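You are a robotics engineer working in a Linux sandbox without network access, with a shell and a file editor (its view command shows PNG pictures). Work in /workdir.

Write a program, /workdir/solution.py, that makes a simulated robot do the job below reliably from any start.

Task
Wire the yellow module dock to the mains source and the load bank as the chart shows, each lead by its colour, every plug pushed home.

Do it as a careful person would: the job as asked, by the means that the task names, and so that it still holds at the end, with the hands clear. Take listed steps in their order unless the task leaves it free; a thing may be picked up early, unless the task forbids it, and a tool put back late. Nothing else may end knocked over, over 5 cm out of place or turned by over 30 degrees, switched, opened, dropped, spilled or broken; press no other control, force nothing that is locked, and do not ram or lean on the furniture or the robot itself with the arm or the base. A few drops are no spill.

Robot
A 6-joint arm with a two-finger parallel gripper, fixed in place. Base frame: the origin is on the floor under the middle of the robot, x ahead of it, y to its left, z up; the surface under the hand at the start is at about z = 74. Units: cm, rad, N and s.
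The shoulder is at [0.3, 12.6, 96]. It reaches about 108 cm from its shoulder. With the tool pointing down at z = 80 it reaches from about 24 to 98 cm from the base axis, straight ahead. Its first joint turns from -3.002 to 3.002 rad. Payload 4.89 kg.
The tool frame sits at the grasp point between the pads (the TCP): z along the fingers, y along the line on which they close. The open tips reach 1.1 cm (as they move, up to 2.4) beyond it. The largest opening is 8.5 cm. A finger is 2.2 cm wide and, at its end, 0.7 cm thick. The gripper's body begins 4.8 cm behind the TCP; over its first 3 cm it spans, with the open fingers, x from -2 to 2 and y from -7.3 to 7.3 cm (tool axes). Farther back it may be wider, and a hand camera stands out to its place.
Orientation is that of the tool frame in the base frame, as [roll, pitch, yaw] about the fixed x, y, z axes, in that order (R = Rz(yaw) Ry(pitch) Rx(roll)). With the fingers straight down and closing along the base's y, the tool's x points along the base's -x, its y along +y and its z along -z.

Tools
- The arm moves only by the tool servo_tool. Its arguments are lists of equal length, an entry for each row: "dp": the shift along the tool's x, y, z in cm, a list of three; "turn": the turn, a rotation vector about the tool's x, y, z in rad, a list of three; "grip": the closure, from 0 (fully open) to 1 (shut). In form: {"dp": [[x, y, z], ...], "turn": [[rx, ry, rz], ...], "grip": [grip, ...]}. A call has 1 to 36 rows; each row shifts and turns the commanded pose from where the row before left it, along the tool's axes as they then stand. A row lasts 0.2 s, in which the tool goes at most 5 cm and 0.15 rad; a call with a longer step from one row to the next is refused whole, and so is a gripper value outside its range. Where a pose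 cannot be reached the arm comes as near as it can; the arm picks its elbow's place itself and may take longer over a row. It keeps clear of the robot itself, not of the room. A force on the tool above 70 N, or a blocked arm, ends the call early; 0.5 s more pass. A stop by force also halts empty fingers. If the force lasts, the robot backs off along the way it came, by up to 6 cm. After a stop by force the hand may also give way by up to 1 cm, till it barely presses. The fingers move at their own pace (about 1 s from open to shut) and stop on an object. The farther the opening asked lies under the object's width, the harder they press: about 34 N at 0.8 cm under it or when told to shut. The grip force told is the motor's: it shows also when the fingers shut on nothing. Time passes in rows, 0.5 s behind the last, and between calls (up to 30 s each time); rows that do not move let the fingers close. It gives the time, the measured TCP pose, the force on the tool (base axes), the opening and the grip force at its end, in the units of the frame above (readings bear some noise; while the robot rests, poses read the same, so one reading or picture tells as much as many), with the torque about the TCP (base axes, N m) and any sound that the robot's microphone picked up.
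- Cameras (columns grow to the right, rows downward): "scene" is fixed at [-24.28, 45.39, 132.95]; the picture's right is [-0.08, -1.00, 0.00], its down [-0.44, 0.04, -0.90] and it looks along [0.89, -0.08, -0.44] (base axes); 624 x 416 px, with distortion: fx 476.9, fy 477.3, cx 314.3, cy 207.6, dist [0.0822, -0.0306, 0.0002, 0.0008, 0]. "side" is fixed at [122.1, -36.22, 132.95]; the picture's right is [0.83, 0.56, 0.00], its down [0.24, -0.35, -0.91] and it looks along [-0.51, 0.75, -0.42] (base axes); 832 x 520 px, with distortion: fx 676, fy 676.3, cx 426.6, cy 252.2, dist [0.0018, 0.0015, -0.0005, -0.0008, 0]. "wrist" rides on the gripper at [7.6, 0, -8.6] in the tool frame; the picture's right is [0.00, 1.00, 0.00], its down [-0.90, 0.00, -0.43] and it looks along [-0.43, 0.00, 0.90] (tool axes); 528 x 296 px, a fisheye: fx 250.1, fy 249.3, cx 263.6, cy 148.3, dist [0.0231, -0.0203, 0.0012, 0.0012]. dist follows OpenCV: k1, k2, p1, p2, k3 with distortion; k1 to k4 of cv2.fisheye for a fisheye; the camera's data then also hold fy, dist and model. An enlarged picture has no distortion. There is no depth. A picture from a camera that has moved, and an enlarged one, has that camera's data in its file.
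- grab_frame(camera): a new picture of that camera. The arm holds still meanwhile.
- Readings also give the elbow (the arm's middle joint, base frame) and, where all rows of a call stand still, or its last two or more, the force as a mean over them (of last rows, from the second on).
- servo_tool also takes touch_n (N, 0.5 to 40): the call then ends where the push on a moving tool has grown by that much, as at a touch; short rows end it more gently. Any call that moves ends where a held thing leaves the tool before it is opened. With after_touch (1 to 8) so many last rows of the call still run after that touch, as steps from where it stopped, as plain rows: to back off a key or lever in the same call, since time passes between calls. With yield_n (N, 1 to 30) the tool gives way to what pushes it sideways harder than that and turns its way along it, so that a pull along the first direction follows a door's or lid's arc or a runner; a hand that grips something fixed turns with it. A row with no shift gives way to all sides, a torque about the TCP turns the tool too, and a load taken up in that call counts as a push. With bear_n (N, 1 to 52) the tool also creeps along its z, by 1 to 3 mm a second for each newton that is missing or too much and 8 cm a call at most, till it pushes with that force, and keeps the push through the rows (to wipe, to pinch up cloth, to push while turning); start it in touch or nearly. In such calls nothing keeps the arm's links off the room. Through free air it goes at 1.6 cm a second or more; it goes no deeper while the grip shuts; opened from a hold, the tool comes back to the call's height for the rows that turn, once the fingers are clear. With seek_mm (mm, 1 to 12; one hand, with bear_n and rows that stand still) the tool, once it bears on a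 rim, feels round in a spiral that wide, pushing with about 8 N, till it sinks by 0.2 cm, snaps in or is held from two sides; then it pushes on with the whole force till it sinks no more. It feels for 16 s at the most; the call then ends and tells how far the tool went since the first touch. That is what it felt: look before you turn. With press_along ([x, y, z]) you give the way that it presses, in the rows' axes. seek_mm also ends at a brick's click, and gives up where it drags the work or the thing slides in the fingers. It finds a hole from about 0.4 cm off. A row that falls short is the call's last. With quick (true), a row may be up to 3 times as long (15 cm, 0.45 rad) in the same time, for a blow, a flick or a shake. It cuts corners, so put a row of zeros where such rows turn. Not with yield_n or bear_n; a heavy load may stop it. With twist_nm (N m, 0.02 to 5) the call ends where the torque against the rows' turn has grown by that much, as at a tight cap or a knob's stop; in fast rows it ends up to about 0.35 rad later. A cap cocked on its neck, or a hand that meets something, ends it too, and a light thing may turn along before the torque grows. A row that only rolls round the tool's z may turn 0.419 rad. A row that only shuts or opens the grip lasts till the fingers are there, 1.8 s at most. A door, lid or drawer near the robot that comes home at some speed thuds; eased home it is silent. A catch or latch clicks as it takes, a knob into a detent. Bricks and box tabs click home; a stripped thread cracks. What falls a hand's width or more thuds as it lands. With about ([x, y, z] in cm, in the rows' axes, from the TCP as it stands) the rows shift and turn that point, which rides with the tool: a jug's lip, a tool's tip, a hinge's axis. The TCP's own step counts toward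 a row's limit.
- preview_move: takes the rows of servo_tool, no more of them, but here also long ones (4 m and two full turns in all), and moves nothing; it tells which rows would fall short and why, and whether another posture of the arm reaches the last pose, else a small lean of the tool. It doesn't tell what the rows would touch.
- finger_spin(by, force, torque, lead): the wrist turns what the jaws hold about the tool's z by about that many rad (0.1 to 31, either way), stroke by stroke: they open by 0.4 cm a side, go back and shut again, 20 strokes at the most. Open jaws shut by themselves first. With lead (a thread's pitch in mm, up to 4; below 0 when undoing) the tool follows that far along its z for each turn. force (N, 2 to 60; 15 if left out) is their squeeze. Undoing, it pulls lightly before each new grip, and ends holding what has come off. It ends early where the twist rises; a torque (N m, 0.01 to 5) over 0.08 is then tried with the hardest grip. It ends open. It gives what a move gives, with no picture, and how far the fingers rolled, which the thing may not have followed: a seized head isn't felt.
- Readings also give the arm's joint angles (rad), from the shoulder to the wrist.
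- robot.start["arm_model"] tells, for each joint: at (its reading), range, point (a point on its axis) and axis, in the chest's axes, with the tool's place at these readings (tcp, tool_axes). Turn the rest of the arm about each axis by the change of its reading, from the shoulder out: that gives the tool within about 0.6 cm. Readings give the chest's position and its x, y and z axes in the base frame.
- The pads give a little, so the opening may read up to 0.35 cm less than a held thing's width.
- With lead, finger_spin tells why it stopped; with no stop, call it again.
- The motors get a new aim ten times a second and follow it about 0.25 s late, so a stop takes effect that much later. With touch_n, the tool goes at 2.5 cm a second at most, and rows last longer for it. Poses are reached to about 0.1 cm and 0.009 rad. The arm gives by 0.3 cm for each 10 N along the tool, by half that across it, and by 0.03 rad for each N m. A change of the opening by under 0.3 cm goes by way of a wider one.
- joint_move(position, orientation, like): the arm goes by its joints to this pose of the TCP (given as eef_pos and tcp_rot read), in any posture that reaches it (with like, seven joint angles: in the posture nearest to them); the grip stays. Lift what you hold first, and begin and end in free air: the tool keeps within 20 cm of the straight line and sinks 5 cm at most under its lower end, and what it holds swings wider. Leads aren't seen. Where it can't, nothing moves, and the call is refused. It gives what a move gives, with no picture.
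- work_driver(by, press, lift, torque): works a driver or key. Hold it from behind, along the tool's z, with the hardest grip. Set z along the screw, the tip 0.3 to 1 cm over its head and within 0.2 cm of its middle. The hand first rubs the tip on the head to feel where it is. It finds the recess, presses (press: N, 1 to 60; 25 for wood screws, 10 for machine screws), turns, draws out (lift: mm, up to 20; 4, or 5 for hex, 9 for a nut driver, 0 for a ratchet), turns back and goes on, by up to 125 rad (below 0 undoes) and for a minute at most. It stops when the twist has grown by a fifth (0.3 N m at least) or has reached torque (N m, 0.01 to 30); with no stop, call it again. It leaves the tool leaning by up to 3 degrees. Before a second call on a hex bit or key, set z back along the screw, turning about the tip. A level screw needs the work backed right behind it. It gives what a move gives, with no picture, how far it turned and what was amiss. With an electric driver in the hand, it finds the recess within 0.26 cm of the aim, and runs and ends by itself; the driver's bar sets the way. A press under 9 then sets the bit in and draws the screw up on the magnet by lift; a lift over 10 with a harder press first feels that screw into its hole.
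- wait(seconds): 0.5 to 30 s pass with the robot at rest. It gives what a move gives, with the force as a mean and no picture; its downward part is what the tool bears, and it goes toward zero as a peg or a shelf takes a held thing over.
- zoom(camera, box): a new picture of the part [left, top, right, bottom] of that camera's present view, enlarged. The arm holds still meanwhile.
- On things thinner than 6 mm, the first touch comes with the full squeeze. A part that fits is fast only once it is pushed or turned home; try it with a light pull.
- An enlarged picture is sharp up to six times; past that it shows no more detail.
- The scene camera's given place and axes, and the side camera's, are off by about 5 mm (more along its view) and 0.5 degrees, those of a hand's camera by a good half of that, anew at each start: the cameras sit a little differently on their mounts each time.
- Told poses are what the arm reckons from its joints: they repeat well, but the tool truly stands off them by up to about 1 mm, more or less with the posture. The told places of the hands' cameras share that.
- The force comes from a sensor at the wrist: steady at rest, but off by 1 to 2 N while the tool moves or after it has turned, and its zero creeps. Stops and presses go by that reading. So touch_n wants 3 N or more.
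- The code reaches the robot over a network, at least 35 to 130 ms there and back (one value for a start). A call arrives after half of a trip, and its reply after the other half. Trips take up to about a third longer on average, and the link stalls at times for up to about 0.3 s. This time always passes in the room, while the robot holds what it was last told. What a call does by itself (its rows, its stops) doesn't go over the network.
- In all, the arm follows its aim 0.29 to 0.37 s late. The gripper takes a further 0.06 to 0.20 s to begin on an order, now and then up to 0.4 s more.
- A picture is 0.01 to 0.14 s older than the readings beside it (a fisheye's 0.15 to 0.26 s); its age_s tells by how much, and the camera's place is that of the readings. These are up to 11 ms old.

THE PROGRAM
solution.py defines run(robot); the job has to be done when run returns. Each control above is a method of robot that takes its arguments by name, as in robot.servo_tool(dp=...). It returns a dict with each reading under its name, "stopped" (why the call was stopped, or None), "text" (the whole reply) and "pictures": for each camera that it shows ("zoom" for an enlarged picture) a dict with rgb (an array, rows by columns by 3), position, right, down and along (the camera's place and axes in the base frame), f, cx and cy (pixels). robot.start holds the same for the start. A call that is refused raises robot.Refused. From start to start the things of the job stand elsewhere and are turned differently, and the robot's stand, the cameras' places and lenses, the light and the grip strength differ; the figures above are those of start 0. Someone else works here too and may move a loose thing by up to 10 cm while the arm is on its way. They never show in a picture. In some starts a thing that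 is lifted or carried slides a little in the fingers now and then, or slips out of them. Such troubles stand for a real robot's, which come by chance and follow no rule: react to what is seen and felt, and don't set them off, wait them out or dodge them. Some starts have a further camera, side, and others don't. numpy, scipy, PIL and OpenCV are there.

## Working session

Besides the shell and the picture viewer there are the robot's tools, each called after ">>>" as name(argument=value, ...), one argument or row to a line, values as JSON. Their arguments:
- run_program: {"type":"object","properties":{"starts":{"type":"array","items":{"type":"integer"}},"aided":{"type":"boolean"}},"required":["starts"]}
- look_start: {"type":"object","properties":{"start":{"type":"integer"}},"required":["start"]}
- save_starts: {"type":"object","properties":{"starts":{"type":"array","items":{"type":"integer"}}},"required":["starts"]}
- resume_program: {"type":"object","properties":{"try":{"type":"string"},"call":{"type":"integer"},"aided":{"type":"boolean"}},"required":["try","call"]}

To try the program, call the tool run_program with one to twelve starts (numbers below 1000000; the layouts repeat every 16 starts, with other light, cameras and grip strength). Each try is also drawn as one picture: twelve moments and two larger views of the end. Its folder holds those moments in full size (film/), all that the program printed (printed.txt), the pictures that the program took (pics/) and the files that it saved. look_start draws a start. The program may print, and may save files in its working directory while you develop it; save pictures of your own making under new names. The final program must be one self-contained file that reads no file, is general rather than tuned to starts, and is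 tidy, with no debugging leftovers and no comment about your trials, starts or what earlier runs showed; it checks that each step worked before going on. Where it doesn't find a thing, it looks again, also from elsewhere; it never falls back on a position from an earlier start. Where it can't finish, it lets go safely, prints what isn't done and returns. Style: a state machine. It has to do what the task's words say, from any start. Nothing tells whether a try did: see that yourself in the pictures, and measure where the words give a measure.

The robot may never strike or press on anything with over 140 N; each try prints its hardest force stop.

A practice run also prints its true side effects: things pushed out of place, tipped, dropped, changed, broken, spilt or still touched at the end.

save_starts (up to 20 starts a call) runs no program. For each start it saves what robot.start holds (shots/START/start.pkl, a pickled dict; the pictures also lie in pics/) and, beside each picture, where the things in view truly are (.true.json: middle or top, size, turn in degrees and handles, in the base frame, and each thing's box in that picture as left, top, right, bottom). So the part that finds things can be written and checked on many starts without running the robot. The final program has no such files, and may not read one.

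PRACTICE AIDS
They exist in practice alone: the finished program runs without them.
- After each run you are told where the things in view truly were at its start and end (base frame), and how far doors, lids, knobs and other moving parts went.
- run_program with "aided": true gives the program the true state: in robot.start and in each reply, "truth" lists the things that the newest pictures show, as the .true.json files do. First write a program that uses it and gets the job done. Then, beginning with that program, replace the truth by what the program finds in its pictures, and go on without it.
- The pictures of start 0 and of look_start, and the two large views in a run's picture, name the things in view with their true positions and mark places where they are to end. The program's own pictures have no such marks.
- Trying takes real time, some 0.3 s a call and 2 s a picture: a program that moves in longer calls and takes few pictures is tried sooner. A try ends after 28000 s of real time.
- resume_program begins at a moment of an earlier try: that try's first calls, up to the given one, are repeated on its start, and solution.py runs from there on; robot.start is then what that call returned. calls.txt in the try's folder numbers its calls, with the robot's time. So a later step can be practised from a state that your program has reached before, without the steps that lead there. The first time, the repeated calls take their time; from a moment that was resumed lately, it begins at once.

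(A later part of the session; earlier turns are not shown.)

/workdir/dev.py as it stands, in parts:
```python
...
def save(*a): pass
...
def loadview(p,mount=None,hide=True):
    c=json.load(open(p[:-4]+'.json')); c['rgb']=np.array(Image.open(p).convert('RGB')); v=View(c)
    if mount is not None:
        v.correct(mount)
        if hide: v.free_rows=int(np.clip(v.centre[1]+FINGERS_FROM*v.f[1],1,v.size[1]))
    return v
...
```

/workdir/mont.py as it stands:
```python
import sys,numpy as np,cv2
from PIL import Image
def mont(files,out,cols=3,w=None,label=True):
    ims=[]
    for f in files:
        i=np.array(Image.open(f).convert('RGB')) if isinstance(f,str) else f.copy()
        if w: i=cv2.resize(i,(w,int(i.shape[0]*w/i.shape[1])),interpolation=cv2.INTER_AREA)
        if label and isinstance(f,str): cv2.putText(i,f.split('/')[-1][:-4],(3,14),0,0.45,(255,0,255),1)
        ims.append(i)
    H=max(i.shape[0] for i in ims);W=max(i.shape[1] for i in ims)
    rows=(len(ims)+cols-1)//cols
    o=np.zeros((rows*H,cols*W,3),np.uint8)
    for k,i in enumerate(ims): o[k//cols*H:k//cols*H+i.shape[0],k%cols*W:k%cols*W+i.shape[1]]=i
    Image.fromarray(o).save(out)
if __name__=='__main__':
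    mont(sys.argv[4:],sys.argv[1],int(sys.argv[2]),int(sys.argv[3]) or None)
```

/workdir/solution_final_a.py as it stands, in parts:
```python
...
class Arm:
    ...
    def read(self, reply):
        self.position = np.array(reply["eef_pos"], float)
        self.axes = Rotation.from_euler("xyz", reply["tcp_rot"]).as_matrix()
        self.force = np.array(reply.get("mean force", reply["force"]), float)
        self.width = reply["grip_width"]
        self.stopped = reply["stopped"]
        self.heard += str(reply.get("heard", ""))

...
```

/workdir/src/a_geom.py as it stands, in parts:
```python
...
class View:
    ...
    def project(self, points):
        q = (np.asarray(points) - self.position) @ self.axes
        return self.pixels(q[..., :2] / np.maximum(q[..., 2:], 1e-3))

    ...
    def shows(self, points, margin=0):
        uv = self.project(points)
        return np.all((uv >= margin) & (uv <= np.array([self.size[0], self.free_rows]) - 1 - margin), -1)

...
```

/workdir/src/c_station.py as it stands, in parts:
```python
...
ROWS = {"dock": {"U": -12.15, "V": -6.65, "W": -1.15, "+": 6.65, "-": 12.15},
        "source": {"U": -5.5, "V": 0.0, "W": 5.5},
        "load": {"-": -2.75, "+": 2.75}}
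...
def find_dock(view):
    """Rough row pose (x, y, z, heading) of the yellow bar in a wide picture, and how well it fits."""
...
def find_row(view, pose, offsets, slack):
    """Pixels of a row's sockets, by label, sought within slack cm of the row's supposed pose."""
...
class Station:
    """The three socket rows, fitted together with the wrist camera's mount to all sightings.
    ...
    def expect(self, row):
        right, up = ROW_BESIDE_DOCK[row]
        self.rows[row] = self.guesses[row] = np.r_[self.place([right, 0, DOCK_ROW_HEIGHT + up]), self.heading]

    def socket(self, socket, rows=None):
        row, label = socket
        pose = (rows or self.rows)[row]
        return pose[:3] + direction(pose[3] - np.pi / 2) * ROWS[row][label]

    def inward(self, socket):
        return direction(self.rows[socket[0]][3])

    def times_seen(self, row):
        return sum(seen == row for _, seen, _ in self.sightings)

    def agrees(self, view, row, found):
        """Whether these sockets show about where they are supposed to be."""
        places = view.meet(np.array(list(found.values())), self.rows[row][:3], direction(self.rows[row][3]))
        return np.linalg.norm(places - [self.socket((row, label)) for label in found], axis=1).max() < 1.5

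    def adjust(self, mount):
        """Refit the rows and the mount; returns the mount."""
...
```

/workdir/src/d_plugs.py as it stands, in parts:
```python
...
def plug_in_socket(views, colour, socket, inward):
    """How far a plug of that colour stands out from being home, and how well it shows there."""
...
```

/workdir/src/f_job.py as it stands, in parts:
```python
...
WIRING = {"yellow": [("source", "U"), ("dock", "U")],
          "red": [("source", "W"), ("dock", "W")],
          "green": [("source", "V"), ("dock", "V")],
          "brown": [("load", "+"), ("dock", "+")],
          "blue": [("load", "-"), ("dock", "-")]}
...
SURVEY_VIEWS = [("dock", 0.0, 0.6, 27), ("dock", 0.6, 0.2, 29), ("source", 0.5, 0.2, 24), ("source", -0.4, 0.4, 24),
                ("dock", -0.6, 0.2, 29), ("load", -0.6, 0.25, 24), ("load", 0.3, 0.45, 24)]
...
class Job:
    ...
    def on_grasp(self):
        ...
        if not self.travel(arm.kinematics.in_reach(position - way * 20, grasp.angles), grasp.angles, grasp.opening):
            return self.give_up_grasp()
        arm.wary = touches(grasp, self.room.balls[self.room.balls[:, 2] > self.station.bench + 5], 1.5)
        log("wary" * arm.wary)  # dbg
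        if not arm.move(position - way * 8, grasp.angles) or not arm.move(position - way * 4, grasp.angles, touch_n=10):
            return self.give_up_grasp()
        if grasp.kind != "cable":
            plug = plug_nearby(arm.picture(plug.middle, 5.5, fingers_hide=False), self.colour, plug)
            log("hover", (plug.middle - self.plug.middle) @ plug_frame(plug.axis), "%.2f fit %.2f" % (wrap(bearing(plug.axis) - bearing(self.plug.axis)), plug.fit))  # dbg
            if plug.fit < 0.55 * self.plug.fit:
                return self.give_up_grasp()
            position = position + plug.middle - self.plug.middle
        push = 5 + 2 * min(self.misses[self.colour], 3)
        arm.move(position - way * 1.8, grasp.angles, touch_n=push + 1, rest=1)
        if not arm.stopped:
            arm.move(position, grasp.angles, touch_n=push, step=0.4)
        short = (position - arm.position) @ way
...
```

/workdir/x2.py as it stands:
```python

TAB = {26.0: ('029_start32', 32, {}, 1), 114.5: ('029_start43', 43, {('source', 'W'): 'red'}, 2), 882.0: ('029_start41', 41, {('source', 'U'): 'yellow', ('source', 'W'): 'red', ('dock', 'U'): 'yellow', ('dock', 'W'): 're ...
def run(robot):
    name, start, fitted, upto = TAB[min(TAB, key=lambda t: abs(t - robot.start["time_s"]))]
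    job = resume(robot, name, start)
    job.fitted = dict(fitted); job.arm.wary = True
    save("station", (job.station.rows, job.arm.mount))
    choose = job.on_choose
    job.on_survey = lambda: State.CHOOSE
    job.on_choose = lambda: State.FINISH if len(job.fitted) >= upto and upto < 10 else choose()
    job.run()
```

>>> run_program(
  starts=[60,61,62,63,64,65,66,67,68,69,70,71],
)

```text
start 60: the program ran to its end; ended at 986 s after 456 calls; force stops 0; side effects: none; picture: runs/033_start60/film.png
truly, at the start (base frame, cm): yellow power lead middle [54.1, 38.7, 74.6]; yellow test plug middle [69.1, 28.7, 74.7], turned -118.0 degrees; yellow test plug middle [69.2, 35.3, 74.7], turned 55.0 degrees; green power lead middle [34.2, 46.2, 74.3]; green test plug middle [41.9, 31.3, 74.7], turned -146.0 degrees; green test plug middle [45.5, 33.7, 74.7], turned -146.0 degrees; red power lead middle [51.4, 41.6, 74.3]; red test plug middle [58.5, 25.8, 74.7], turned -144.0 degrees; red test plug middle [61.8, 29.3, 74.8], turned -85.0 degrees; brown power lead middle [79.2, 4.4, 74.3]; brown test plug middle [70.4, 18.7, 74.7], turned -156.0 degrees; brown test plug middle [74.3, 20.5, 74.7], turned -156.0 degrees; blue power lead middle [66.5, 0.7, 74.3]; blue test plug middle [56.2, 14.1, 74.7], turned 30.0 degrees; blue test plug middle [60.0, 16.2, 74.7], turned 30.0 degrees
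truly, at the end (base frame, cm): yellow power lead middle [48.7, 39.8, 84.7]; yellow test plug middle [44.5, 59.3, 81.8], turned 137.0 degrees; yellow test plug middle [63.3, 40.4, 86.3], turned 136.0 degrees; green power lead middle [49.9, 37.6, 79.4]; green test plug middle [48.4, 55.4, 81.8], turned 135.0 degrees; green test plug middle [67.2, 36.6, 86.4], turned 138.0 degrees; red power lead middle [51.2, 33.8, 81.6]; red test plug middle [71.1, 32.7, 86.4], turned -23.0 degrees; red test plug middle [52.2, 51.5, 81.8], turned -40.0 degrees; brown power lead middle [77.3, 7.9, 80.6]; brown test plug middle [76.6, 27.2, 86.4], turned -46.0 degrees; brown test plug middle [96.4, 7.4, 81.8], turned 134.0 degrees; blue power lead middle [75.9, 6.5, 80.1]; blue test plug middle [80.5, 23.3, 86.4], turned -45.0 degrees; blue test plug middle [92.6, 11.2, 81.8], turned -45.0 degrees
All ten plugs are home.

start 61: the program ran to its end; ended at 776 s after 349 calls; force stops 0; side effects: none; picture: runs/033_start61/film.png
truly, at the start (base frame, cm): yellow power lead middle [59.8, 54.8, 74.3]; yellow test plug middle [68.5, 40.5, 74.7], turned -142.0 degrees; yellow test plug middle [71.9, 43.1, 74.7], turned 41.0 degrees; green power lead middle [40.9, 40.7, 74.3]; green test plug middle [53.8, 30.0, 74.7], turned -122.0 degrees; green test plug middle [56.1, 33.6, 74.7], turned -122.0 degrees; red power lead middle [52.3, 50.2, 74.3]; red test plug middle [61.3, 36.0, 74.7], turned -141.0 degrees; red test plug middle [64.7, 38.8, 74.7], turned 40.0 degrees; brown power lead middle [82.5, 10.2, 74.4]; brown test plug middle [78.5, 26.4, 74.7], turned -172.0 degrees; brown test plug middle [82.9, 27.1, 74.7], turned -173.0 degrees; blue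 power lead middle [74.0, 12.6, 74.4]; blue test plug middle [60.9, 23.3, 74.7], turned -135.0 degrees; blue test plug middle [64.1, 26.1, 74.7], turned -135.0 degrees
truly, at the end (base frame, cm): yellow power lead middle [48.7, 52.5, 80.4]; yellow test plug middle [48.0, 69.9, 81.8], turned -44.0 degrees; yellow test plug middle [66.9, 51.0, 86.4], turned -42.0 degrees; green power lead middle [51.3, 46.4, 80.5]; green test plug middle [70.8, 47.2, 86.4], turned -45.0 degrees; green test plug middle [51.9, 66.0, 81.8], turned 136.0 degrees; red power lead middle [55.9, 42.8, 80.2]; red test plug middle [74.6, 43.3, 86.4], turned -46.0 degrees; red test plug middle [55.8, 62.1, 81.8], turned 135.0 degrees; brown power lead middle [82.1, 18.5, 80.7]; brown test plug middle [80.2, 37.8, 86.4], turned -45.0 degrees; brown test plug middle [100.0, 18.0, 81.8], turned -45.0 degrees; blue power lead middle [82.2, 19.1, 78.9]; blue test plug middle [84.1, 33.9, 86.4], turned 137.0 degrees; blue test plug middle [96.1, 21.9, 81.8], turned 126.0 degrees
All ten plugs are home.

start 62: the program ran to its end; ended at 800 s after 359 calls; force stops 0; side effects: none; picture: runs/033_start62/film.png
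truly, at the start (base frame, cm): yellow power lead middle [42.6, 50.9, 74.3]; yellow test plug middle [58.6, 45.6, 74.7], turned -101.0 degrees; yellow test plug middle [59.4, 49.9, 74.7], turned 83.0 degrees; green power lead middle [26.9, 49.4, 74.3]; green test plug middle [39.4, 38.2, 74.7], turned -125.0 degrees; green test plug middle [41.8, 41.7, 74.7], turned -125.0 degrees; red power lead middle [32.5, 64.4, 74.3]; red test plug middle [42.3, 50.5, 74.8], turned -77.0 degrees; red test plug middle [45.8, 54.1, 74.8], turned 69.0 degrees; brown power lead middle [80.2, 23.1, 74.3]; brown test plug middle [67.5, 31.0, 74.7], turned -104.0 degrees; brown test plug middle [68.6, 35.1, 74.7], turned -105.0 degrees; blue power lead middle [68.5, 16.0, 74.3]; blue test plug middle [54.8, 25.7, 74.7], turned 47.0 degrees; blue test plug middle [57.7, 28.9, 74.7], turned 48.0 degrees
truly, at the end (base frame, cm): yellow power lead middle [35.6, 57.6, 79.6]; yellow test plug middle [33.9, 77.0, 81.8], turned -101.0 degrees; yellow test plug middle [52.8, 58.1, 86.4], turned 134.0 degrees; green power lead middle [37.1, 53.3, 80.8]; green test plug middle [56.6, 54.2, 86.4], turned -45.0 degrees; green test plug middle [37.8, 73.1, 81.8], turned 135.0 degrees; red power lead middle [40.0, 51.0, 80.1]; red test plug middle [60.5, 50.4, 86.4], turned -46.0 degrees; red test plug middle [41.6, 69.2, 81.8], turned 135.0 degrees; brown power lead middle [67.7, 27.2, 79.3]; brown test plug middle [85.8, 25.0, 81.8], turned 136.0 degrees; brown test plug middle [66.1, 44.8, 86.4], turned 134.0 degrees; blue power lead middle [65.8, 24.2, 79.9]; blue test plug middle [69.9, 40.9, 86.4], turned -43.0 degrees; blue test plug middle [81.9, 28.9, 81.8], turned 144.0 degrees
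All ten plugs are home.

start 63: the program ran to its end; ended at 843 s after 368 calls; force stops 0; side effects: none; picture: runs/033_start63/film.png
truly, at the start (base frame, cm): yellow power lead middle [45.2, 52.2, 74.3]; yellow test plug middle [59.6, 43.6, 74.7], turned -114.0 degrees; yellow test plug middle [61.4, 47.5, 74.7], turned 69.0 degrees; green power lead middle [33.3, 39.7, 74.1]; green test plug middle [46.8, 29.7, 74.7], turned -118.0 degrees; green test plug middle [48.9, 33.5, 74.7], turned -118.0 degrees; red power lead middle [50.9, 41.1, 74.3]; red test plug middle [62.8, 29.3, 74.7], turned -128.0 degrees; red test plug middle [65.5, 32.7, 74.7], turned 53.0 degrees; brown power lead middle [91.2, 10.2, 74.6]; brown test plug middle [80.4, 23.2, 74.8], turned -127.0 degrees; brown test plug middle [84.0, 25.2, 74.7], turned 34.0 degrees; blue power lead middle [84.6, 13.6, 74.3]; blue test plug middle [68.1, 16.3, 74.7], turned 75.0 degrees; blue test plug middle [69.1, 20.5, 74.7], turned 73.0 degrees
truly, at the end (base frame, cm): yellow power lead middle [44.1, 47.4, 80.8]; yellow test plug middle [63.3, 47.5, 86.4], turned -45.0 degrees; yellow test plug middle [44.5, 66.4, 81.8], turned 135.0 degrees; green power lead middle [48.1, 42.8, 79.6]; green test plug middle [67.2, 43.6, 86.4], turned -45.0 degrees; green test plug middle [48.4, 62.5, 81.8], turned -48.0 degrees; red power lead middle [52.4, 40.1, 81.3]; red test plug middle [71.1, 39.7, 86.4], turned 132.0 degrees; red test plug middle [52.3, 58.6, 81.8], turned 134.0 degrees; brown power lead middle [79.1, 14.9, 80.7]; brown test plug middle [76.7, 34.2, 86.4], turned -44.0 degrees; brown test plug middle [96.4, 14.4, 81.8], turned -44.0 degrees; blue power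 lead middle [77.4, 19.3, 80.3]; blue test plug middle [80.5, 30.3, 86.4], turned -45.0 degrees; blue test plug middle [92.6, 18.3, 81.8], turned 140.0 degrees
All ten plugs are home.

start 64: the program ran to its end; ended at 836 s after 361 calls; force stops 0; side effects: none; picture: runs/033_start64/film.png
truly, at the start (base frame, cm): yellow power lead middle [42.4, 56.1, 74.3]; yellow test plug middle [52.5, 42.9, 74.7], turned -131.0 degrees; yellow test plug middle [55.6, 46.2, 74.7], turned -121.0 degrees; green power lead middle [35.2, 38.4, 74.3]; green test plug middle [43.9, 24.0, 74.7], turned -143.0 degrees; green test plug middle [47.3, 26.7, 74.7], turned -142.0 degrees; red power lead middle [39.0, 41.5, 74.7]; red test plug middle [49.9, 29.4, 74.7], turned -143.0 degrees; red test plug middle [53.7, 33.3, 74.7], turned -119.0 degrees; brown power lead middle [77.7, 15.7, 74.3]; brown test plug middle [63.7, 25.2, 74.7], turned -133.0 degrees; brown test plug middle [66.6, 28.1, 74.7], turned -132.0 degrees; blue power lead middle [76.3, 11.5, 74.5]; blue test plug middle [60.3, 15.8, 74.7], turned 67.0 degrees; blue test plug middle [61.3, 19.5, 74.7], turned 63.0 degrees
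truly, at the end (base frame, cm): yellow power lead middle [37.5, 47.7, 80.6]; yellow test plug middle [56.3, 47.5, 86.4], turned 134.0 degrees; yellow test plug middle [37.4, 66.4, 81.8], turned -45.0 degrees; green power lead middle [40.9, 43.1, 80.0]; green test plug middle [60.2, 43.6, 86.4], turned -44.0 degrees; green test plug middle [41.3, 62.5, 81.8], turned -44.0 degrees; red power lead middle [46.3, 40.2, 80.4]; red test plug middle [64.0, 39.7, 86.4], turned 135.0 degrees; red test plug middle [45.2, 58.6, 81.8], turned 135.0 degrees; brown power lead middle [72.3, 15.7, 81.0]; brown test plug middle [69.6, 34.2, 86.4], turned 135.0 degrees; brown test plug middle [89.4, 14.4, 81.8], turned -47.0 degrees; blue power lead middle [69.2, 13.6, 80.4]; blue test plug middle [73.5, 30.3, 86.4], turned -43.0 degrees; blue test plug middle [85.5, 18.3, 81.8], turned -55.0 degrees
All ten plugs are home.

start 65: the program ran to its end; ended at 813 s after 392 calls; force stops 0; side effects: none; picture: runs/033_start65/film.png
truly, at the start (base frame, cm): yellow power lead middle [43.6, 61.1, 74.3]; yellow test plug middle [49.3, 45.4, 74.7], turned -154.0 degrees; yellow test plug middle [53.2, 47.2, 74.7], turned 28.0 degrees; green power lead middle [31.6, 50.6, 74.3]; green test plug middle [36.0, 34.4, 74.7], turned -158.0 degrees; green test plug middle [39.9, 36.1, 74.7], turned -158.0 degrees; red power lead middle [43.3, 49.1, 74.4]; red test plug middle [52.5, 35.1, 74.7], turned -135.0 degrees; red test plug middle [55.5, 38.2, 74.7], turned 46.0 degrees; brown power lead middle [68.5, 17.1, 74.7]; brown test plug middle [63.6, 33.2, 74.7], turned -168.0 degrees; brown test plug middle [67.9, 33.8, 74.7], turned -168.0 degrees; blue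 power lead middle [60.7, 18.7, 74.4]; blue test plug middle [44.9, 24.3, 74.7], turned -116.0 degrees; blue test plug middle [46.8, 28.2, 74.7], turned -116.0 degrees
truly, at the end (base frame, cm): yellow power lead middle [36.0, 53.0, 80.1]; yellow test plug middle [33.9, 69.9, 81.8], turned 134.0 degrees; yellow test plug middle [52.7, 51.1, 86.4], turned -45.0 degrees; green power lead middle [37.9, 47.0, 79.3]; green test plug middle [56.6, 47.2, 86.4], turned 139.0 degrees; green test plug middle [37.8, 66.0, 81.8], turned 134.0 degrees; red power lead middle [40.2, 48.5, 79.9]; red test plug middle [60.5, 43.3, 86.4], turned -45.0 degrees; red test plug middle [41.6, 62.2, 81.8], turned 135.0 degrees; brown power lead middle [67.5, 18.8, 79.5]; brown test plug middle [66.1, 37.7, 86.4], turned 135.0 degrees; brown test plug middle [85.8, 18.0, 81.8], turned 134.0 degrees; blue power lead middle [66.4, 19.6, 79.7]; blue test plug middle [69.9, 33.9, 86.4], turned -45.0 degrees; blue test plug middle [81.9, 21.9, 81.8], turned 136.0 degrees
All ten plugs are home.

start 66: the program ran to its end; ended at 1246 s after 555 calls; force stops 0; side effects: none; picture: runs/033_start66/film.png
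truly, at the start (base frame, cm): yellow power lead middle [41.1, 60.0, 74.5]; yellow test plug middle [54.3, 49.9, 74.7], turned -120.0 degrees; yellow test plug middle [56.7, 53.4, 74.7], turned -121.0 degrees; green power lead middle [29.5, 59.8, 74.4]; green test plug middle [35.9, 43.2, 74.7], turned -156.0 degrees; green test plug middle [37.9, 46.8, 74.7], turned -157.0 degrees; red power lead middle [51.7, 56.2, 74.5]; red test plug middle [59.6, 41.9, 74.7], turned -147.0 degrees; red test plug middle [63.2, 44.3, 74.7], turned 33.0 degrees; brown power lead middle [76.1, 15.3, 74.3]; brown test plug middle [68.0, 30.0, 74.7], turned -159.0 degrees; brown test plug middle [72.0, 31.5, 74.7], turned -159.0 degrees; blue power lead middle [68.1, 23.5, 74.5]; blue test plug middle [55.6, 32.5, 74.7], turned 67.0 degrees; blue test plug middle [57.3, 36.5, 74.7], turned -114.0 degrees
truly, at the end (base frame, cm): yellow power lead middle [39.7, 55.5, 79.0]; yellow test plug middle [37.4, 73.4, 81.8], turned -45.0 degrees; yellow test plug middle [56.3, 54.6, 86.4], turned 138.0 degrees; green power lead middle [42.9, 48.9, 80.4]; green test plug middle [60.2, 50.7, 86.4], turned -44.0 degrees; green test plug middle [41.3, 69.5, 81.8], turned -45.0 degrees; red power lead middle [46.5, 49.1, 80.2]; red test plug middle [45.2, 65.7, 81.8], turned -51.0 degrees; red test plug middle [64.0, 46.8, 86.4], turned -44.0 degrees; brown power lead middle [70.8, 23.0, 79.8]; brown test plug middle [69.6, 41.3, 86.4], turned -47.0 degrees; brown test plug middle [89.4, 21.5, 81.8], turned 134.0 degrees; blue power lead middle [69.6, 24.4, 80.5]; blue test plug middle [73.5, 37.4, 86.4], turned -43.0 degrees; blue test plug middle [85.5, 25.4, 81.8], turned -47.0 degrees
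All ten plugs are home.

start 67: the program ran to its end; ended at 762 s after 349 calls; force stops 0; side effects: none; picture: runs/033_start67/film.png
truly, at the start (base frame, cm): yellow power lead middle [55.4, 52.6, 74.3]; yellow test plug middle [66.6, 40.1, 74.7], turned -131.0 degrees; yellow test plug middle [69.5, 43.4, 74.7], turned 52.0 degrees; green power lead middle [41.4, 53.6, 74.3]; green test plug middle [46.9, 37.7, 74.7], turned -154.0 degrees; green test plug middle [50.7, 39.6, 74.7], turned -154.0 degrees; red power lead middle [44.8, 40.0, 74.5]; red test plug middle [59.3, 31.9, 74.7], turned -107.0 degrees; red test plug middle [60.5, 36.0, 74.7], turned 74.0 degrees; brown power lead middle [82.0, 17.0, 74.5]; brown test plug middle [73.1, 31.1, 74.7], turned 23.0 degrees; brown test plug middle [76.5, 32.9, 74.7], turned 28.0 degrees; blue power lead middle [82.7, 17.4, 74.5]; blue test plug middle [66.2, 19.5, 74.7], turned 72.0 degrees; blue test plug middle [67.0, 23.5, 74.8], turned 66.0 degrees
truly, at the end (base frame, cm): yellow power lead middle [46.3, 56.0, 79.9]; yellow test plug middle [44.5, 73.5, 81.8], turned -45.0 degrees; yellow test plug middle [63.3, 54.6, 86.4], turned -45.0 degrees; green power lead middle [48.6, 50.6, 79.6]; green test plug middle [67.2, 50.7, 86.4], turned -42.0 degrees; green test plug middle [48.4, 69.6, 81.8], turned -45.0 degrees; red power lead middle [51.3, 46.7, 79.0]; red test plug middle [71.1, 46.8, 86.4], turned -46.0 degrees; red test plug middle [52.3, 65.7, 81.8], turned -47.0 degrees; brown power lead middle [77.3, 21.8, 80.5]; brown test plug middle [76.7, 41.3, 86.4], turned -47.0 degrees; brown test plug middle [96.4, 21.5, 81.8], turned -45.0 degrees; blue power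 lead middle [76.0, 22.1, 79.9]; blue test plug middle [80.5, 37.4, 86.4], turned -45.0 degrees; blue test plug middle [92.6, 25.4, 81.8], turned 152.0 degrees
All ten plugs are home.

start 68: the program ran to its end; ended at 868 s after 375 calls; force stops 0; side effects: none; picture: runs/033_start68/film.png
truly, at the start (base frame, cm): yellow power lead middle [49.2, 57.9, 74.4]; yellow test plug middle [59.4, 45.5, 74.7], turned -133.0 degrees; yellow test plug middle [63.2, 47.7, 74.7], turned 49.0 degrees; green power lead middle [35.6, 48.1, 74.3]; green test plug middle [43.3, 33.2, 74.7], turned -146.0 degrees; green test plug middle [46.9, 35.7, 74.7], turned -146.0 degrees; red power lead middle [50.5, 46.7, 74.3]; red test plug middle [54.3, 30.4, 74.7], turned -165.0 degrees; red test plug middle [58.3, 31.7, 74.7], turned -160.0 degrees; brown power lead middle [84.8, 27.0, 79.8]; brown test plug middle [70.7, 28.8, 74.7], turned 76.0 degrees; brown test plug middle [71.8, 33.1, 74.7], turned -104.0 degrees; blue power lead middle [80.5, 16.9, 74.3]; blue test plug middle [63.8, 18.7, 74.7], turned 77.0 degrees; blue test plug middle [64.8, 22.9, 74.7], turned 77.0 degrees
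truly, at the end (base frame, cm): yellow power lead middle [43.3, 52.7, 79.5]; yellow test plug middle [40.9, 69.9, 81.8], turned -45.0 degrees; yellow test plug middle [59.8, 51.1, 86.4], turned -45.0 degrees; green power lead middle [45.1, 47.1, 79.3]; green test plug middle [63.7, 47.2, 86.4], turned -53.0 degrees; green test plug middle [44.8, 66.0, 81.8], turned -53.0 degrees; red power lead middle [49.2, 44.2, 81.1]; red test plug middle [67.6, 43.3, 86.4], turned 135.0 degrees; red test plug middle [48.7, 62.2, 81.8], turned -48.0 degrees; brown power lead middle [81.5, 23.1, 82.4]; brown test plug middle [92.9, 18.0, 81.8], turned -44.0 degrees; brown test plug middle [73.1, 37.7, 86.4], turned 135.0 degrees; blue power lead middle [73.0, 17.1, 80.2]; blue test plug middle [77.0, 33.9, 86.4], turned 80.0 degrees; blue test plug middle [89.0, 21.9, 81.8], turned -68.0 degrees
All ten plugs are home.

start 69: the program ran to its end; ended at 838 s after 373 calls; force stops 0; side effects: none; picture: runs/033_start69/film.png
truly, at the start (base frame, cm): yellow power lead middle [46.5, 46.8, 74.3]; yellow test plug middle [59.1, 35.7, 74.7], turned -124.0 degrees; yellow test plug middle [61.5, 39.3, 74.7], turned 58.0 degrees; green power lead middle [24.2, 44.0, 74.3]; green test plug middle [37.4, 33.6, 74.7], turned -121.0 degrees; green test plug middle [39.6, 37.2, 74.7], turned -121.0 degrees; red power lead middle [37.5, 38.8, 74.4]; red test plug middle [51.8, 29.8, 74.7], turned -109.0 degrees; red test plug middle [53.2, 33.9, 74.7], turned 72.0 degrees; brown power lead middle [81.5, 15.6, 74.3]; brown test plug middle [69.8, 24.9, 74.7], turned -112.0 degrees; brown test plug middle [71.3, 28.9, 74.7], turned -113.0 degrees; blue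 power lead middle [69.8, 3.1, 74.3]; blue test plug middle [58.5, 15.6, 74.7], turned 35.0 degrees; blue test plug middle [62.0, 18.0, 74.7], turned 35.0 degrees
truly, at the end (base frame, cm): yellow power lead middle [39.0, 48.3, 79.2]; yellow test plug middle [37.4, 66.4, 81.8], turned -50.0 degrees; yellow test plug middle [56.3, 47.5, 86.4], turned 138.0 degrees; green power lead middle [41.5, 42.3, 79.6]; green test plug middle [60.2, 43.6, 86.4], turned -43.0 degrees; green test plug middle [41.3, 62.5, 81.8], turned -45.0 degrees; red power lead middle [43.2, 40.8, 79.9]; red test plug middle [64.0, 39.8, 86.4], turned -48.0 degrees; red test plug middle [45.2, 58.6, 81.8], turned -44.0 degrees; brown power lead middle [72.4, 17.1, 80.8]; brown test plug middle [89.4, 14.4, 81.8], turned -43.0 degrees; brown test plug middle [69.6, 34.2, 86.4], turned -45.0 degrees; blue power lead middle [69.1, 14.8, 80.1]; blue test plug middle [73.5, 30.3, 86.4], turned -44.0 degrees; blue test plug middle [85.5, 18.3, 81.8], turned -42.0 degrees
All ten plugs are home.

start 70: the program ran to its end; ended at 811 s after 351 calls; force stops 0; side effects: none; picture: runs/033_start70/film.png
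truly, at the start (base frame, cm): yellow power lead middle [45.5, 49.6, 74.3]; yellow test plug middle [54.7, 35.3, 74.7], turned -132.0 degrees; yellow test plug middle [57.5, 38.5, 74.7], turned 51.0 degrees; green power lead middle [33.2, 41.1, 74.4]; green test plug middle [43.3, 27.2, 74.7], turned -137.0 degrees; green test plug middle [45.9, 30.8, 74.7], turned -137.0 degrees; red power lead middle [28.3, 50.5, 74.5]; red test plug middle [42.0, 41.3, 74.7], turned 62.0 degrees; red test plug middle [44.3, 44.5, 74.7], turned 64.0 degrees; brown power lead middle [79.2, 20.4, 74.3]; brown test plug middle [64.4, 28.2, 74.7], turned -125.0 degrees; brown test plug middle [66.8, 31.7, 74.7], turned -126.0 degrees; blue power lead middle [66.9, 12.0, 74.3]; blue test plug middle [51.7, 19.2, 74.7], turned 57.0 degrees; blue test plug middle [54.0, 22.8, 74.7], turned 58.0 degrees
truly, at the end (base frame, cm): yellow power lead middle [34.8, 51.8, 80.1]; yellow test plug middle [52.7, 51.1, 86.4], turned 135.0 degrees; yellow test plug middle [33.9, 69.9, 81.8], turned 135.0 degrees; green power lead middle [38.8, 47.2, 80.2]; green test plug middle [56.6, 47.2, 86.4], turned 134.0 degrees; green test plug middle [37.8, 66.0, 81.8], turned 135.0 degrees; red power lead middle [41.4, 44.3, 79.8]; red test plug middle [60.5, 43.3, 86.4], turned -45.0 degrees; red test plug middle [41.6, 62.2, 81.8], turned -46.0 degrees; brown power lead middle [68.6, 20.5, 79.9]; brown test plug middle [85.8, 18.0, 81.8], turned 135.0 degrees; brown test plug middle [66.0, 37.8, 86.4], turned -44.0 degrees; blue power lead middle [66.0, 17.8, 79.1]; blue test plug middle [69.9, 33.9, 86.4], turned -33.0 degrees; blue test plug middle [82.0, 21.9, 81.8], turned 135.0 degrees
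All ten plugs are home.

start 71: the program ran to its end; ended at 1044 s after 465 calls; force stops 0; side effects: none; picture: runs/033_start71/film.png
truly, at the start (base frame, cm): yellow power lead middle [51.4, 55.7, 74.3]; yellow test plug middle [60.2, 42.6, 74.7], turned -155.0 degrees; yellow test plug middle [64.1, 44.4, 74.7], turned -158.0 degrees; green power lead middle [36.3, 47.7, 74.3]; green test plug middle [44.4, 33.0, 74.7], turned -144.0 degrees; green test plug middle [47.9, 35.6, 74.7], turned -144.0 degrees; red power lead middle [46.3, 43.8, 74.3]; red test plug middle [55.5, 29.5, 74.7], turned -132.0 degrees; red test plug middle [58.3, 32.8, 74.7], turned 49.0 degrees; brown power lead middle [77.9, 13.7, 74.6]; brown test plug middle [72.2, 29.2, 74.7], turned -159.0 degrees; brown test plug middle [76.8, 30.7, 74.7], turned -168.0 degrees; blue power lead middle [79.8, 12.5, 74.5]; blue test plug middle [63.3, 15.7, 74.7], turned -113.0 degrees; blue test plug middle [64.7, 19.9, 74.7], turned -110.0 degrees
truly, at the end (base frame, cm): yellow power lead middle [42.5, 52.4, 80.3]; yellow test plug middle [40.9, 69.9, 81.8], turned 135.0 degrees; yellow test plug middle [59.8, 51.1, 86.4], turned -45.0 degrees; green power lead middle [45.6, 47.8, 79.6]; green test plug middle [44.8, 66.0, 81.8], turned 134.0 degrees; green test plug middle [63.7, 47.2, 86.4], turned -43.0 degrees; red power lead middle [48.7, 43.6, 80.2]; red test plug middle [67.5, 43.2, 86.4], turned -52.0 degrees; red test plug middle [48.7, 62.1, 81.8], turned 128.0 degrees; brown power lead middle [76.2, 18.8, 83.3]; brown test plug middle [73.1, 37.7, 86.4], turned 133.0 degrees; brown test plug middle [92.9, 18.0, 81.8], turned 133.0 degrees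; blue power lead middle [78.0, 18.4, 80.8]; blue test plug middle [77.0, 33.8, 86.4], turned 141.0 degrees; blue test plug middle [89.0, 21.8, 81.8], turned 139.0 degrees
All ten plugs are home.
```

```bash
cd /workdir; ls runs/033_start60 runs/033_start60/film | head -40; head -c 1500 runs/033_start60/calls.txt; echo; for s in 60 61 62 63 64 65 66 67 68 69 70 71; do echo $s $(grep -c -i "thud" runs/033_start$s/calls.txt) $(grep -c -i "left\|leav" runs/033_start$s/calls.txt) $(grep -c -i "snap" runs/033_start$s/calls.txt) $(cat runs/033_start$s/printed.txt); done
```

```text
runs/033_start60:
calls.txt
film
film.png
pics
printed.txt
solution.py

runs/033_start60/film:
00_0s.png
01_42s.png
02_76s.png
03_116s.png
04_177s.png
05_230s.png
06_323s.png
07_408s.png
08_572s.png
09_793s.png
10_880s.png
11_986s.png
1 2.9 s servo_tool
2 3.0 s zoom
3 5.5 s servo_tool
4 5.6 s zoom
5 8.5 s servo_tool
6 8.6 s zoom
7 12.1 s servo_tool
8 12.2 s zoom
9 15.3 s servo_tool
10 15.4 s zoom
11 18.8 s servo_tool
12 18.8 s zoom
13 22.2 s servo_tool
14 22.2 s zoom
15 25.4 s servo_tool
16 25.4 s zoom
17 28.8 s servo_tool
18 28.8 s zoom
19 31.5 s servo_tool
20 31.5 s zoom
21 34.2 s servo_tool
22 34.3 s zoom
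23 42.3 s servo_tool
24 42.4 s zoom
25 45.1 s servo_tool
26 45.1 s zoom
27 47.8 s servo_tool
28 47.8 s zoom
29 58.9 s servo_tool
30 60.7 s servo_tool
31 63.4 s servo_tool
32 63.4 s zoom
33 65.2 s servo_tool
34 67.3 s servo_tool
35 69.2 s servo_tool
36 76.0 s servo_tool
37 76.1 s zoom
38 77.8 s servo_tool
39 79.9 s servo_tool
40 81.1 s servo_tool
41 83.8 s servo_tool
42 86.7 s servo_tool
43 88.7 s servo_tool
44 90.4 s servo_tool
45 93.9 s servo_tool
46 93.9 s zoom
47 101.1 s servo_tool
48 104.5 s servo_tool
49 104.6 s zoom
50 107.3 s servo_tool
51 107.3 s zoom
52 110.0 s servo_tool
53 110.0 s zoom
54 116.5 s servo_tool
55 116.5 s zoom
56 119.2 s servo_tool
57 119.3 s zoom
58 122.0 s servo_tool
59 122.0 s zoom
60 131.0 s servo_tool
61 132.7 s servo_tool
62 135.3 s servo_tool
63 135.4 s zoom
64 137.2 s servo_tool
65 139.3 s servo_tool
66 141.1 s servo_tool
67 146.4 s servo_tool
68 146.4 s zoom
69 148.0 s servo_tool
70 148.1 s zoom
71 149.9 s servo_tool
72 149.9 s zoom
73 152.1 s servo_tool
74 154.2 s servo_tool
75 155.4 s servo_tool
76 158.1 s servo_tool
77 160.6 s servo_tool
78 162.0 s servo_tool
79 163.
60 0 0 0 All ten plugs are home.
61 0 0 0 All ten plugs are home.
62 0 0 0 All ten plugs are home.
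63 0 0 0 All ten plugs are home.
64 0 0 0 All ten plugs are home.
65 0 0 0 All ten plugs are home.
66 0 0 0 All ten plugs are home.
67 0 0 0 All ten plugs are home.
68 0 0 0 All ten plugs are home.
69 0 0 0 All ten plugs are home.
70 0 0 0 All ten plugs are home.
71 0 0 0 All ten plugs are home.
```

View /workdir/runs/033_start66/film.png

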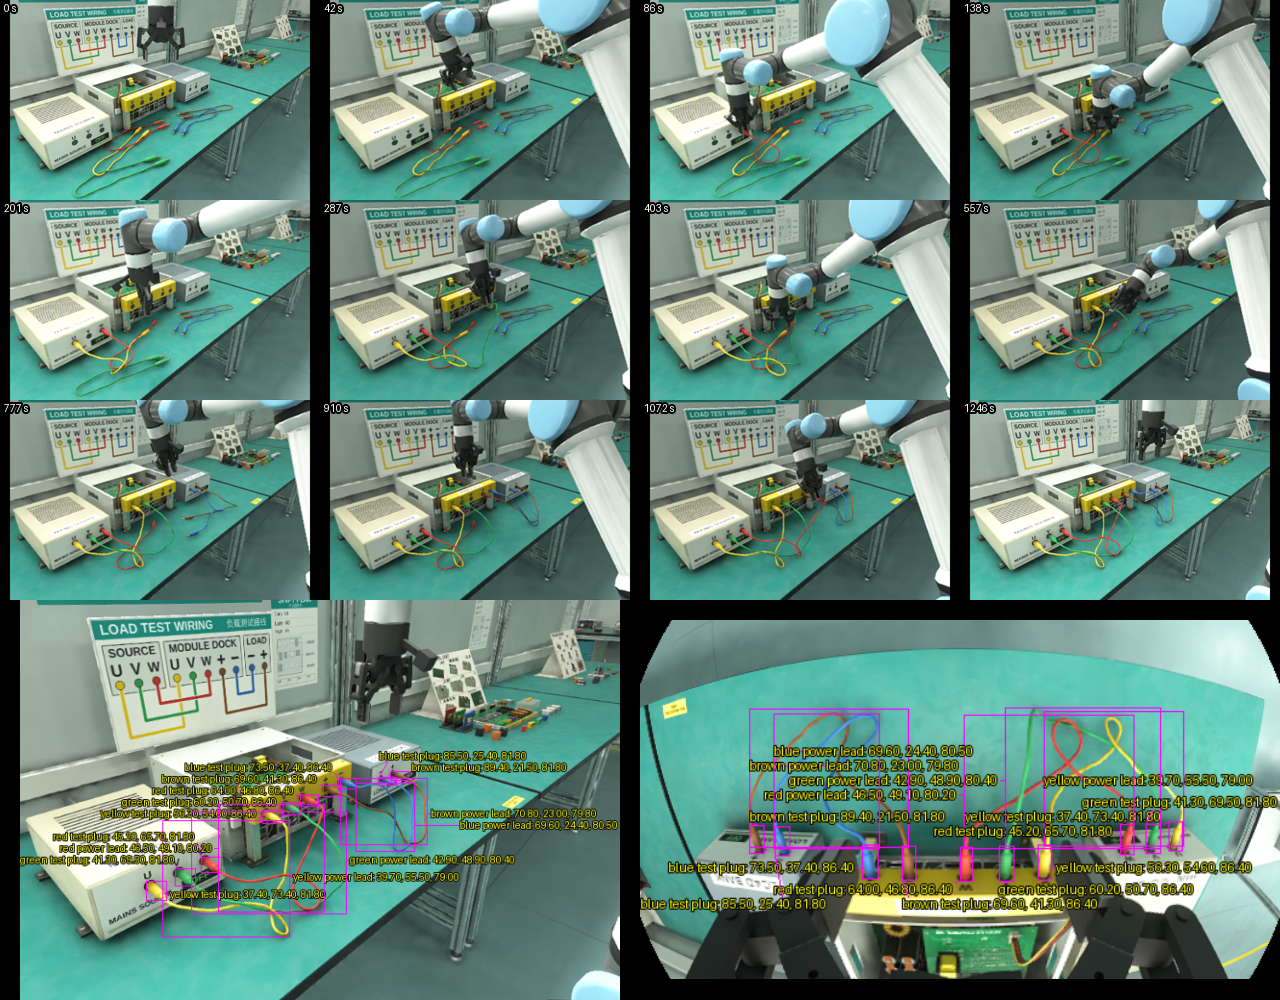

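```bash
cd /workdir && cat dev.py | head -60; ls runs/033_start71/pics | head -8; ls runs/033_start71/pics | tail -28 | tr '\n' ' '; cat runs/033_start71/pics/$(ls runs/033_start71/pics | grep json | tail -1)
```

```text
import glob,json,pickle,os,sys,time
from PIL import Image
from mont import mont
def log(*a): pass
def save(*a): pass
for f in sorted(glob.glob('/workdir/src/[a-z]_*.py')): exec(open(f).read())
np.set_printoptions(precision=2,suppress=True,linewidth=200)
def loadview(p,mount=None,hide=True):
    c=json.load(open(p[:-4]+'.json')); c['rgb']=np.array(Image.open(p).convert('RGB')); v=View(c)
    if mount is not None:
        v.correct(mount)
        if hide: v.free_rows=int(np.clip(v.centre[1]+FINGERS_FROM*v.f[1],1,v.size[1]))
    return v
def loadstation(d):
    rows,m=pickle.load(open(d+'/station.pkl','rb')); st=Station(rows['dock']); st.rows=rows; return st,m
def truth(i):
    d={}
    for c in ['scene','wrist','side']:
        for t in json.load(open(f'/workdir/shots/{i}/pics/000_{c}.true.json'))['things']: d[(t['name'],tuple(t['centre']))]=t
    return [t for t in d.values() if 'plug' in t['name']]
000_scene.json
000_scene.png
000_side.json
000_side.png
000_wrist.json
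000_wrist.png
002_zoom.json
002_zoom.png
476_zoom.json 476_zoom.png 490_zoom.json 490_zoom.png 493_zoom.json 493_zoom.png 495_zoom.json 495_zoom.png 497_zoom.json 497_zoom.png 499_zoom.json 499_zoom.png 501_zoom.json 501_zoom.png 503_zoom.json 503_zoom.png 505_zoom.json 505_zoom.png 507_zoom.json 507_zoom.png 509_zoom.json 509_zoom.png 511_zoom.json 511_zoom.png 513_zoom.json 513_zoom.png 515_zoom.json 515_zoom.png {"position": [48.61, 56.46, 107.08], "right": [-0.6634, 0.6645, 0.3442], "down": [0.7482, 0.5818, 0.3189], "along": [0.0116, 0.469, -0.8831], "f": 722.3, "cx": 265.3, "cy": 444.0, "age_s": 0.217}
```

```bash
cd /workdir && cat > t22.py <<'E'
from dev import *
import re
def station_of(d):
    zs=sorted(glob.glob(d+'/pics/*_zoom.png'))
    pose,fit=find_dock(loadview(d+'/pics/000_scene.png'))
    st=Station(pose); mount=np.zeros(6)
    for p,row in zip(zs,['dock']+[v[0] for v in SURVEY_VIEWS]):
        known=st.times_seen(row)>0
        if not known and row!='dock': st.expect(row)
        v=loadview(p,mount); f=find_row(v,st.rows[row],ROWS[row],2 if known else 6)
        if len(f)>=(1 if known else max(2,len(ROWS[row])-2)) or (f and row!='dock' and st.agrees(v,row,f)):
            st.sightings.append((v,row,f)); mount=st.adjust(mount)
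    return st,mount,zs
col={s:c for c,ss in WIRING.items() for s in ss}
for d in sys.argv[1:]:
    st,m,zs=station_of(d); out=[]
    vs=[loadview(p,m) for p in zs[-12:]]
    for s in sorted(col):
        use=[v for v in vs if v.shows(st.socket(s)-st.inward(s)*3,20) and v.shows(st.socket(s)-st.inward(s)*5,5)]
        pr,fit=plug_in_socket(use,col[s],st.socket(s),st.inward(s)); out.append('%s%s %.2f'%(s[0][0],s[1],pr))
    print(d[-7:],len(st.sightings),' '.join(out))
E
python3 t22.py runs/033_start{60,61,62,63,64,65,66,67,68,69,70,71}; python3 - <<'E'
from PIL import Image
a=[Image.open(f'/workdir/runs/033_start71/pics/{n}_zoom.png') for n in (505,507,509)]
w=sum(i.width for i in a); m=Image.new('RGB',(w,a[0].height)); x=0
for i in a: m.paste(i,(x,0)); x+=i.width
m.save('/workdir/pics/s71_check.png'); print(m.size)
E
```

```text
start60 8 d+ 0.04 d- 0.10 dU 0.10 dV 0.06 dW 0.08 l+ 0.06 l- 0.07 sU 0.11 sV 0.12 sW 0.16
start61 8 d+ 0.02 d- 0.01 dU 0.10 dV 0.09 dW 0.08 l+ 0.07 l- 0.09 sU 0.04 sV 0.06 sW 0.05
start62 8 d+ 0.00 d- 0.03 dU 0.11 dV 0.03 dW 0.06 l+ 0.06 l- 0.06 sU 0.09 sV 0.10 sW 0.06
start63 8 d+ 0.03 d- 0.04 dU 0.09 dV 0.06 dW 0.06 l+ 0.07 l- 0.07 sU 0.08 sV 0.06 sW 0.05
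start64 8 d+ 0.06 d- 0.05 dU 0.07 dV 0.06 dW 0.07 l+ 0.08 l- 0.09 sU 0.07 sV 0.10 sW 0.05
start65 8 d+ 0.09 d- 0.08 dU 0.09 dV 0.07 dW 0.06 l+ 0.05 l- 0.07 sU 0.06 sV 0.06 sW 0.05
start66 8 d+ -0.02 d- -0.01 dU 0.12 dV 0.10 dW 0.02 l+ -0.04 l- -0.01 sU 0.04 sV 0.07 sW 0.02
start67 8 d+ 0.01 d- 0.03 dU 0.09 dV 0.07 dW 0.06 l+ 0.00 l- 0.02 sU 0.02 sV 0.03 sW 0.00
start68 8 d+ 0.07 d- 0.06 dU 0.09 dV 0.08 dW 0.08 l+ 0.05 l- 0.08 sU 0.06 sV 0.06 sW 0.05
start69 8 d+ 0.03 d- 0.06 dU 0.07 dV 0.02 dW 0.03 l+ -0.02 l- 0.03 sU 0.04 sV 0.07 sW 0.06
start70 8 d+ 0.06 d- 0.09 dU 0.05 dV 0.04 dW 0.04 l+ 0.02 l- 0.06 sU 0.04 sV 0.07 sW 0.05
start71 8 d+ 0.04 d- 0.03 dU 0.10 dV 0.05 dW 0.14 l+ 0.04 l- 0.05 sU 0.02 sV 0.02 sW 0.01
(1584, 528)
```

View /workdir/pics/s71_check.png

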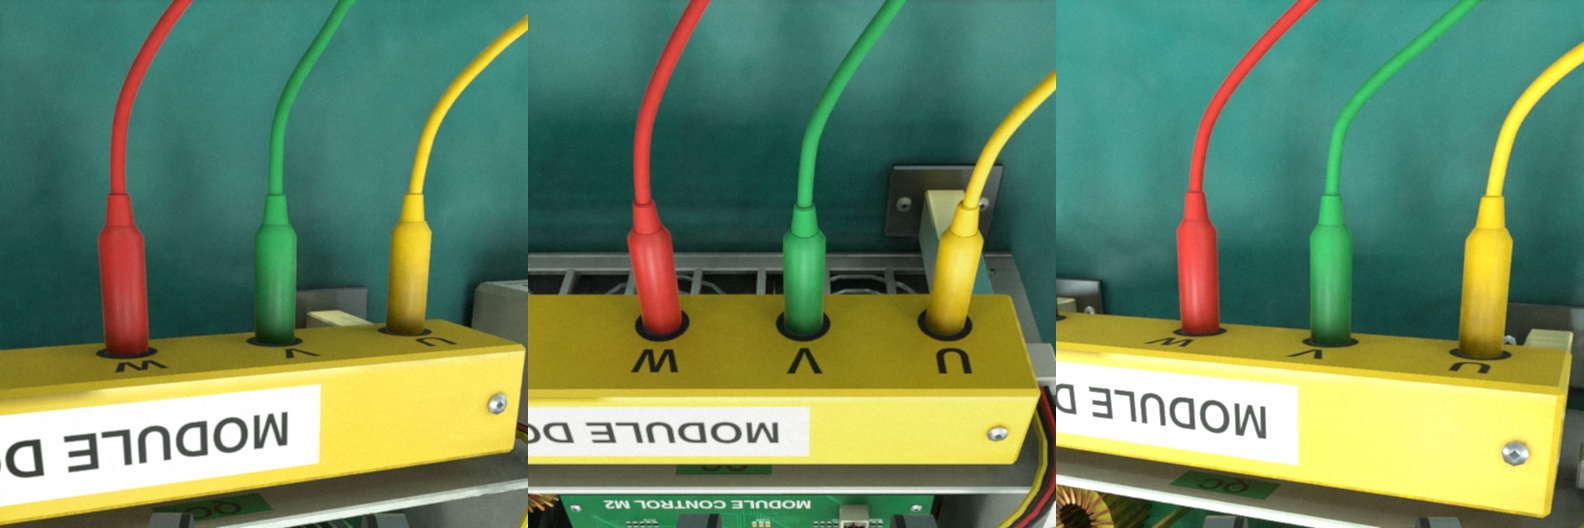

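```bash
cd /workdir && cat > t23.py <<'E'
from dev import *
exec(open('t22.py').read().split('col={')[0].replace('from dev import *',''))
d=sys.argv[1]
st,m,zs=station_of(d)
calls=[l.split() for l in open(d+'/calls.txt')]
zc=[c for c in calls if c[3]=='zoom']
print(len(zc),len(zs))
col={s:c for c,ss in WIRING.items() for s in ss}
for c,p in zip(zc,zs):
    v=loadview(p,m,hide=False)
    for s in col:
        t=st.socket(s)-st.inward(s)*3
        if np.linalg.norm(t-v.position)<24 and np.linalg.norm(v.project(t)-v.size/2)<60:
            print(c[0],c[1],os.path.basename(p),s,'%.2f fit %.2f'%plug_in_socket([v],col[s],st.socket(s),st.inward(s)))
E
python3 t23.py runs/033_start71; cat mkres.py; cat x1.py | head -30
```

```text
140 140
46 117.8 060_zoom.png ('source', 'U') 0.06 fit 1.00
77 183.8 098_zoom.png ('dock', 'U') 0.05 fit 0.74
108 268.6 135_zoom.png ('source', 'W') -0.02 fit 1.00
139 337.4 170_zoom.png ('dock', 'W') 0.01 fit 1.00
218 534.0 257_zoom.png ('source', 'V') 0.01 fit 1.00
249 611.2 291_zoom.png ('dock', 'V') 0.05 fit 1.00
292 691.4 336_zoom.png ('load', '+') -0.05 fit 1.00
365 833.6 412_zoom.png ('dock', '+') -0.04 fit 1.00
404 927.4 453_zoom.png ('load', '-') 0.05 fit 1.00
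439 1000.9 490_zoom.png ('dock', '-') 0.02 fit 1.00
# python3 mkres.py run:cycle[:stop_after] ... -> writes x2.py that resumes each at the start of that cycle
import sys,re,ast
tab={}
for a in sys.argv[1:]:
    run,k,*rest=a.split(':'); k=int(k)
    L=open(f'runs/{run}/log.txt').read().split('=====')
    before='====='.join(L[:k]); t=float(re.findall(r'^move (\S+)',before,re.M)[-1])
    fitted={ast.literal_eval(s):c for c,s in re.findall(r"^pushed (\w+) (\(.*?\))",before,re.M)}
    calls=[(int(l.split()[0]),float(l.split()[1]),l.split()[3]) for l in open(f'runs/{run}/calls.txt') if l[0].isdigit()]
    c=min((x for x in calls if x[2]=='servo_tool'),key=lambda x:abs(x[1]-t))
    print(run,'call',c,len(fitted),'fitted'); tab[c[1]]=(run,int(run.split('start')[1]),fitted,int(rest[0]) if rest else 10)
open('x2.py','w').write(f'''
TAB = {tab!r}
def run(robot):
    name, start, fitted, upto = TAB[min(TAB, key=lambda t: abs(t - robot.start["time_s"]))]
    job = resume(robot, name, start)
    job.fitted = dict(fitted); job.arm.wary = True
    save("station", (job.station.rows, job.arm.mount))
    choose = job.on_choose
    job.on_survey = lambda: State.CHOOSE
    job.on_choose = lambda: State.FINISH if len(job.fitted) >= upto and upto < 10 else choose()
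    job.run()
''')

def resume(robot, run, start):
    import pickle
    s0 = pickle.load(open(f'/workdir/shots/{start%16}/start.pkl', 'rb'))
    class R:
        Refused = robot.Refused
        def __getattr__(self, k): return getattr(robot, k)
    r = R(); r.start = dict(s0); r.start.update({k: v for k, v in robot.start.items() if k not in ('pictures', 'chest position')})
    job = Job(r)
    rows, m = pickle.load(open(f'/workdir/runs/{run}/station.pkl', 'rb'))
    job.station = Station(rows['dock']); job.station.rows = rows; job.arm.mount = m
    job.station.times_seen = lambda row: 2
    return job
```

```bash
cd /workdir && cat > t24.py <<'E'
from dev import *
exec(open('t22.py').read().split('col={')[0].replace('from dev import *',''))
d=sys.argv[1]
st,m,zs=station_of(d)
calls=[l.split() for l in open(d+'/calls.txt')]
zc=[c for c in calls if c[3]=='zoom']
col={s:c for c,ss in WIRING.items() for s in ss}
for c,p in zip(zc,zs):
    if int(c[0])<139: continue
    v=loadview(p,m,hide=True); o=[]
    for s in [('dock','W'),('dock','V'),('dock','U')]:
        t=st.socket(s)-st.inward(s)*3
        if v.shows(t,20):
            pr,fit=plug_in_socket([v],col[s],st.socket(s),st.inward(s))
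            if fit>0.8: o.append('%s %.2f (%.0f px/cm)'%(s[1],pr,v.f[0]/np.linalg.norm(t-v.position)))
    if o: print(c[0],c[1],os.path.basename(p),*o)
E
python3 t24.py runs/033_start71; sed -n 128,140p runs/033_start71/calls.txt
cat > solution.py <<'E'
def run(robot):
    print(robot.start["text"][:900])
E
```

```text
139 337.4 170_zoom.png W 0.01 (48 px/cm)
454 1025.6 505_zoom.png W 0.15 (28 px/cm) V 0.07 (27 px/cm) U 0.09 (25 px/cm)
456 1028.5 507_zoom.png W 0.14 (27 px/cm) V 0.03 (27 px/cm)
458 1031.3 509_zoom.png W 0.14 (25 px/cm) V 0.06 (27 px/cm) U 0.08 (28 px/cm)
128 313.9 s servo_tool
129 320.1 s servo_tool
130 320.1 s zoom
131 322.0 s servo_tool
132 324.1 s servo_tool
133 325.5 s servo_tool
134 328.2 s servo_tool
135 330.7 s servo_tool
136 332.0 s servo_tool
137 333.8 s servo_tool
138 337.3 s servo_tool
139 337.4 s zoom
140 342.8 s servo_tool
```

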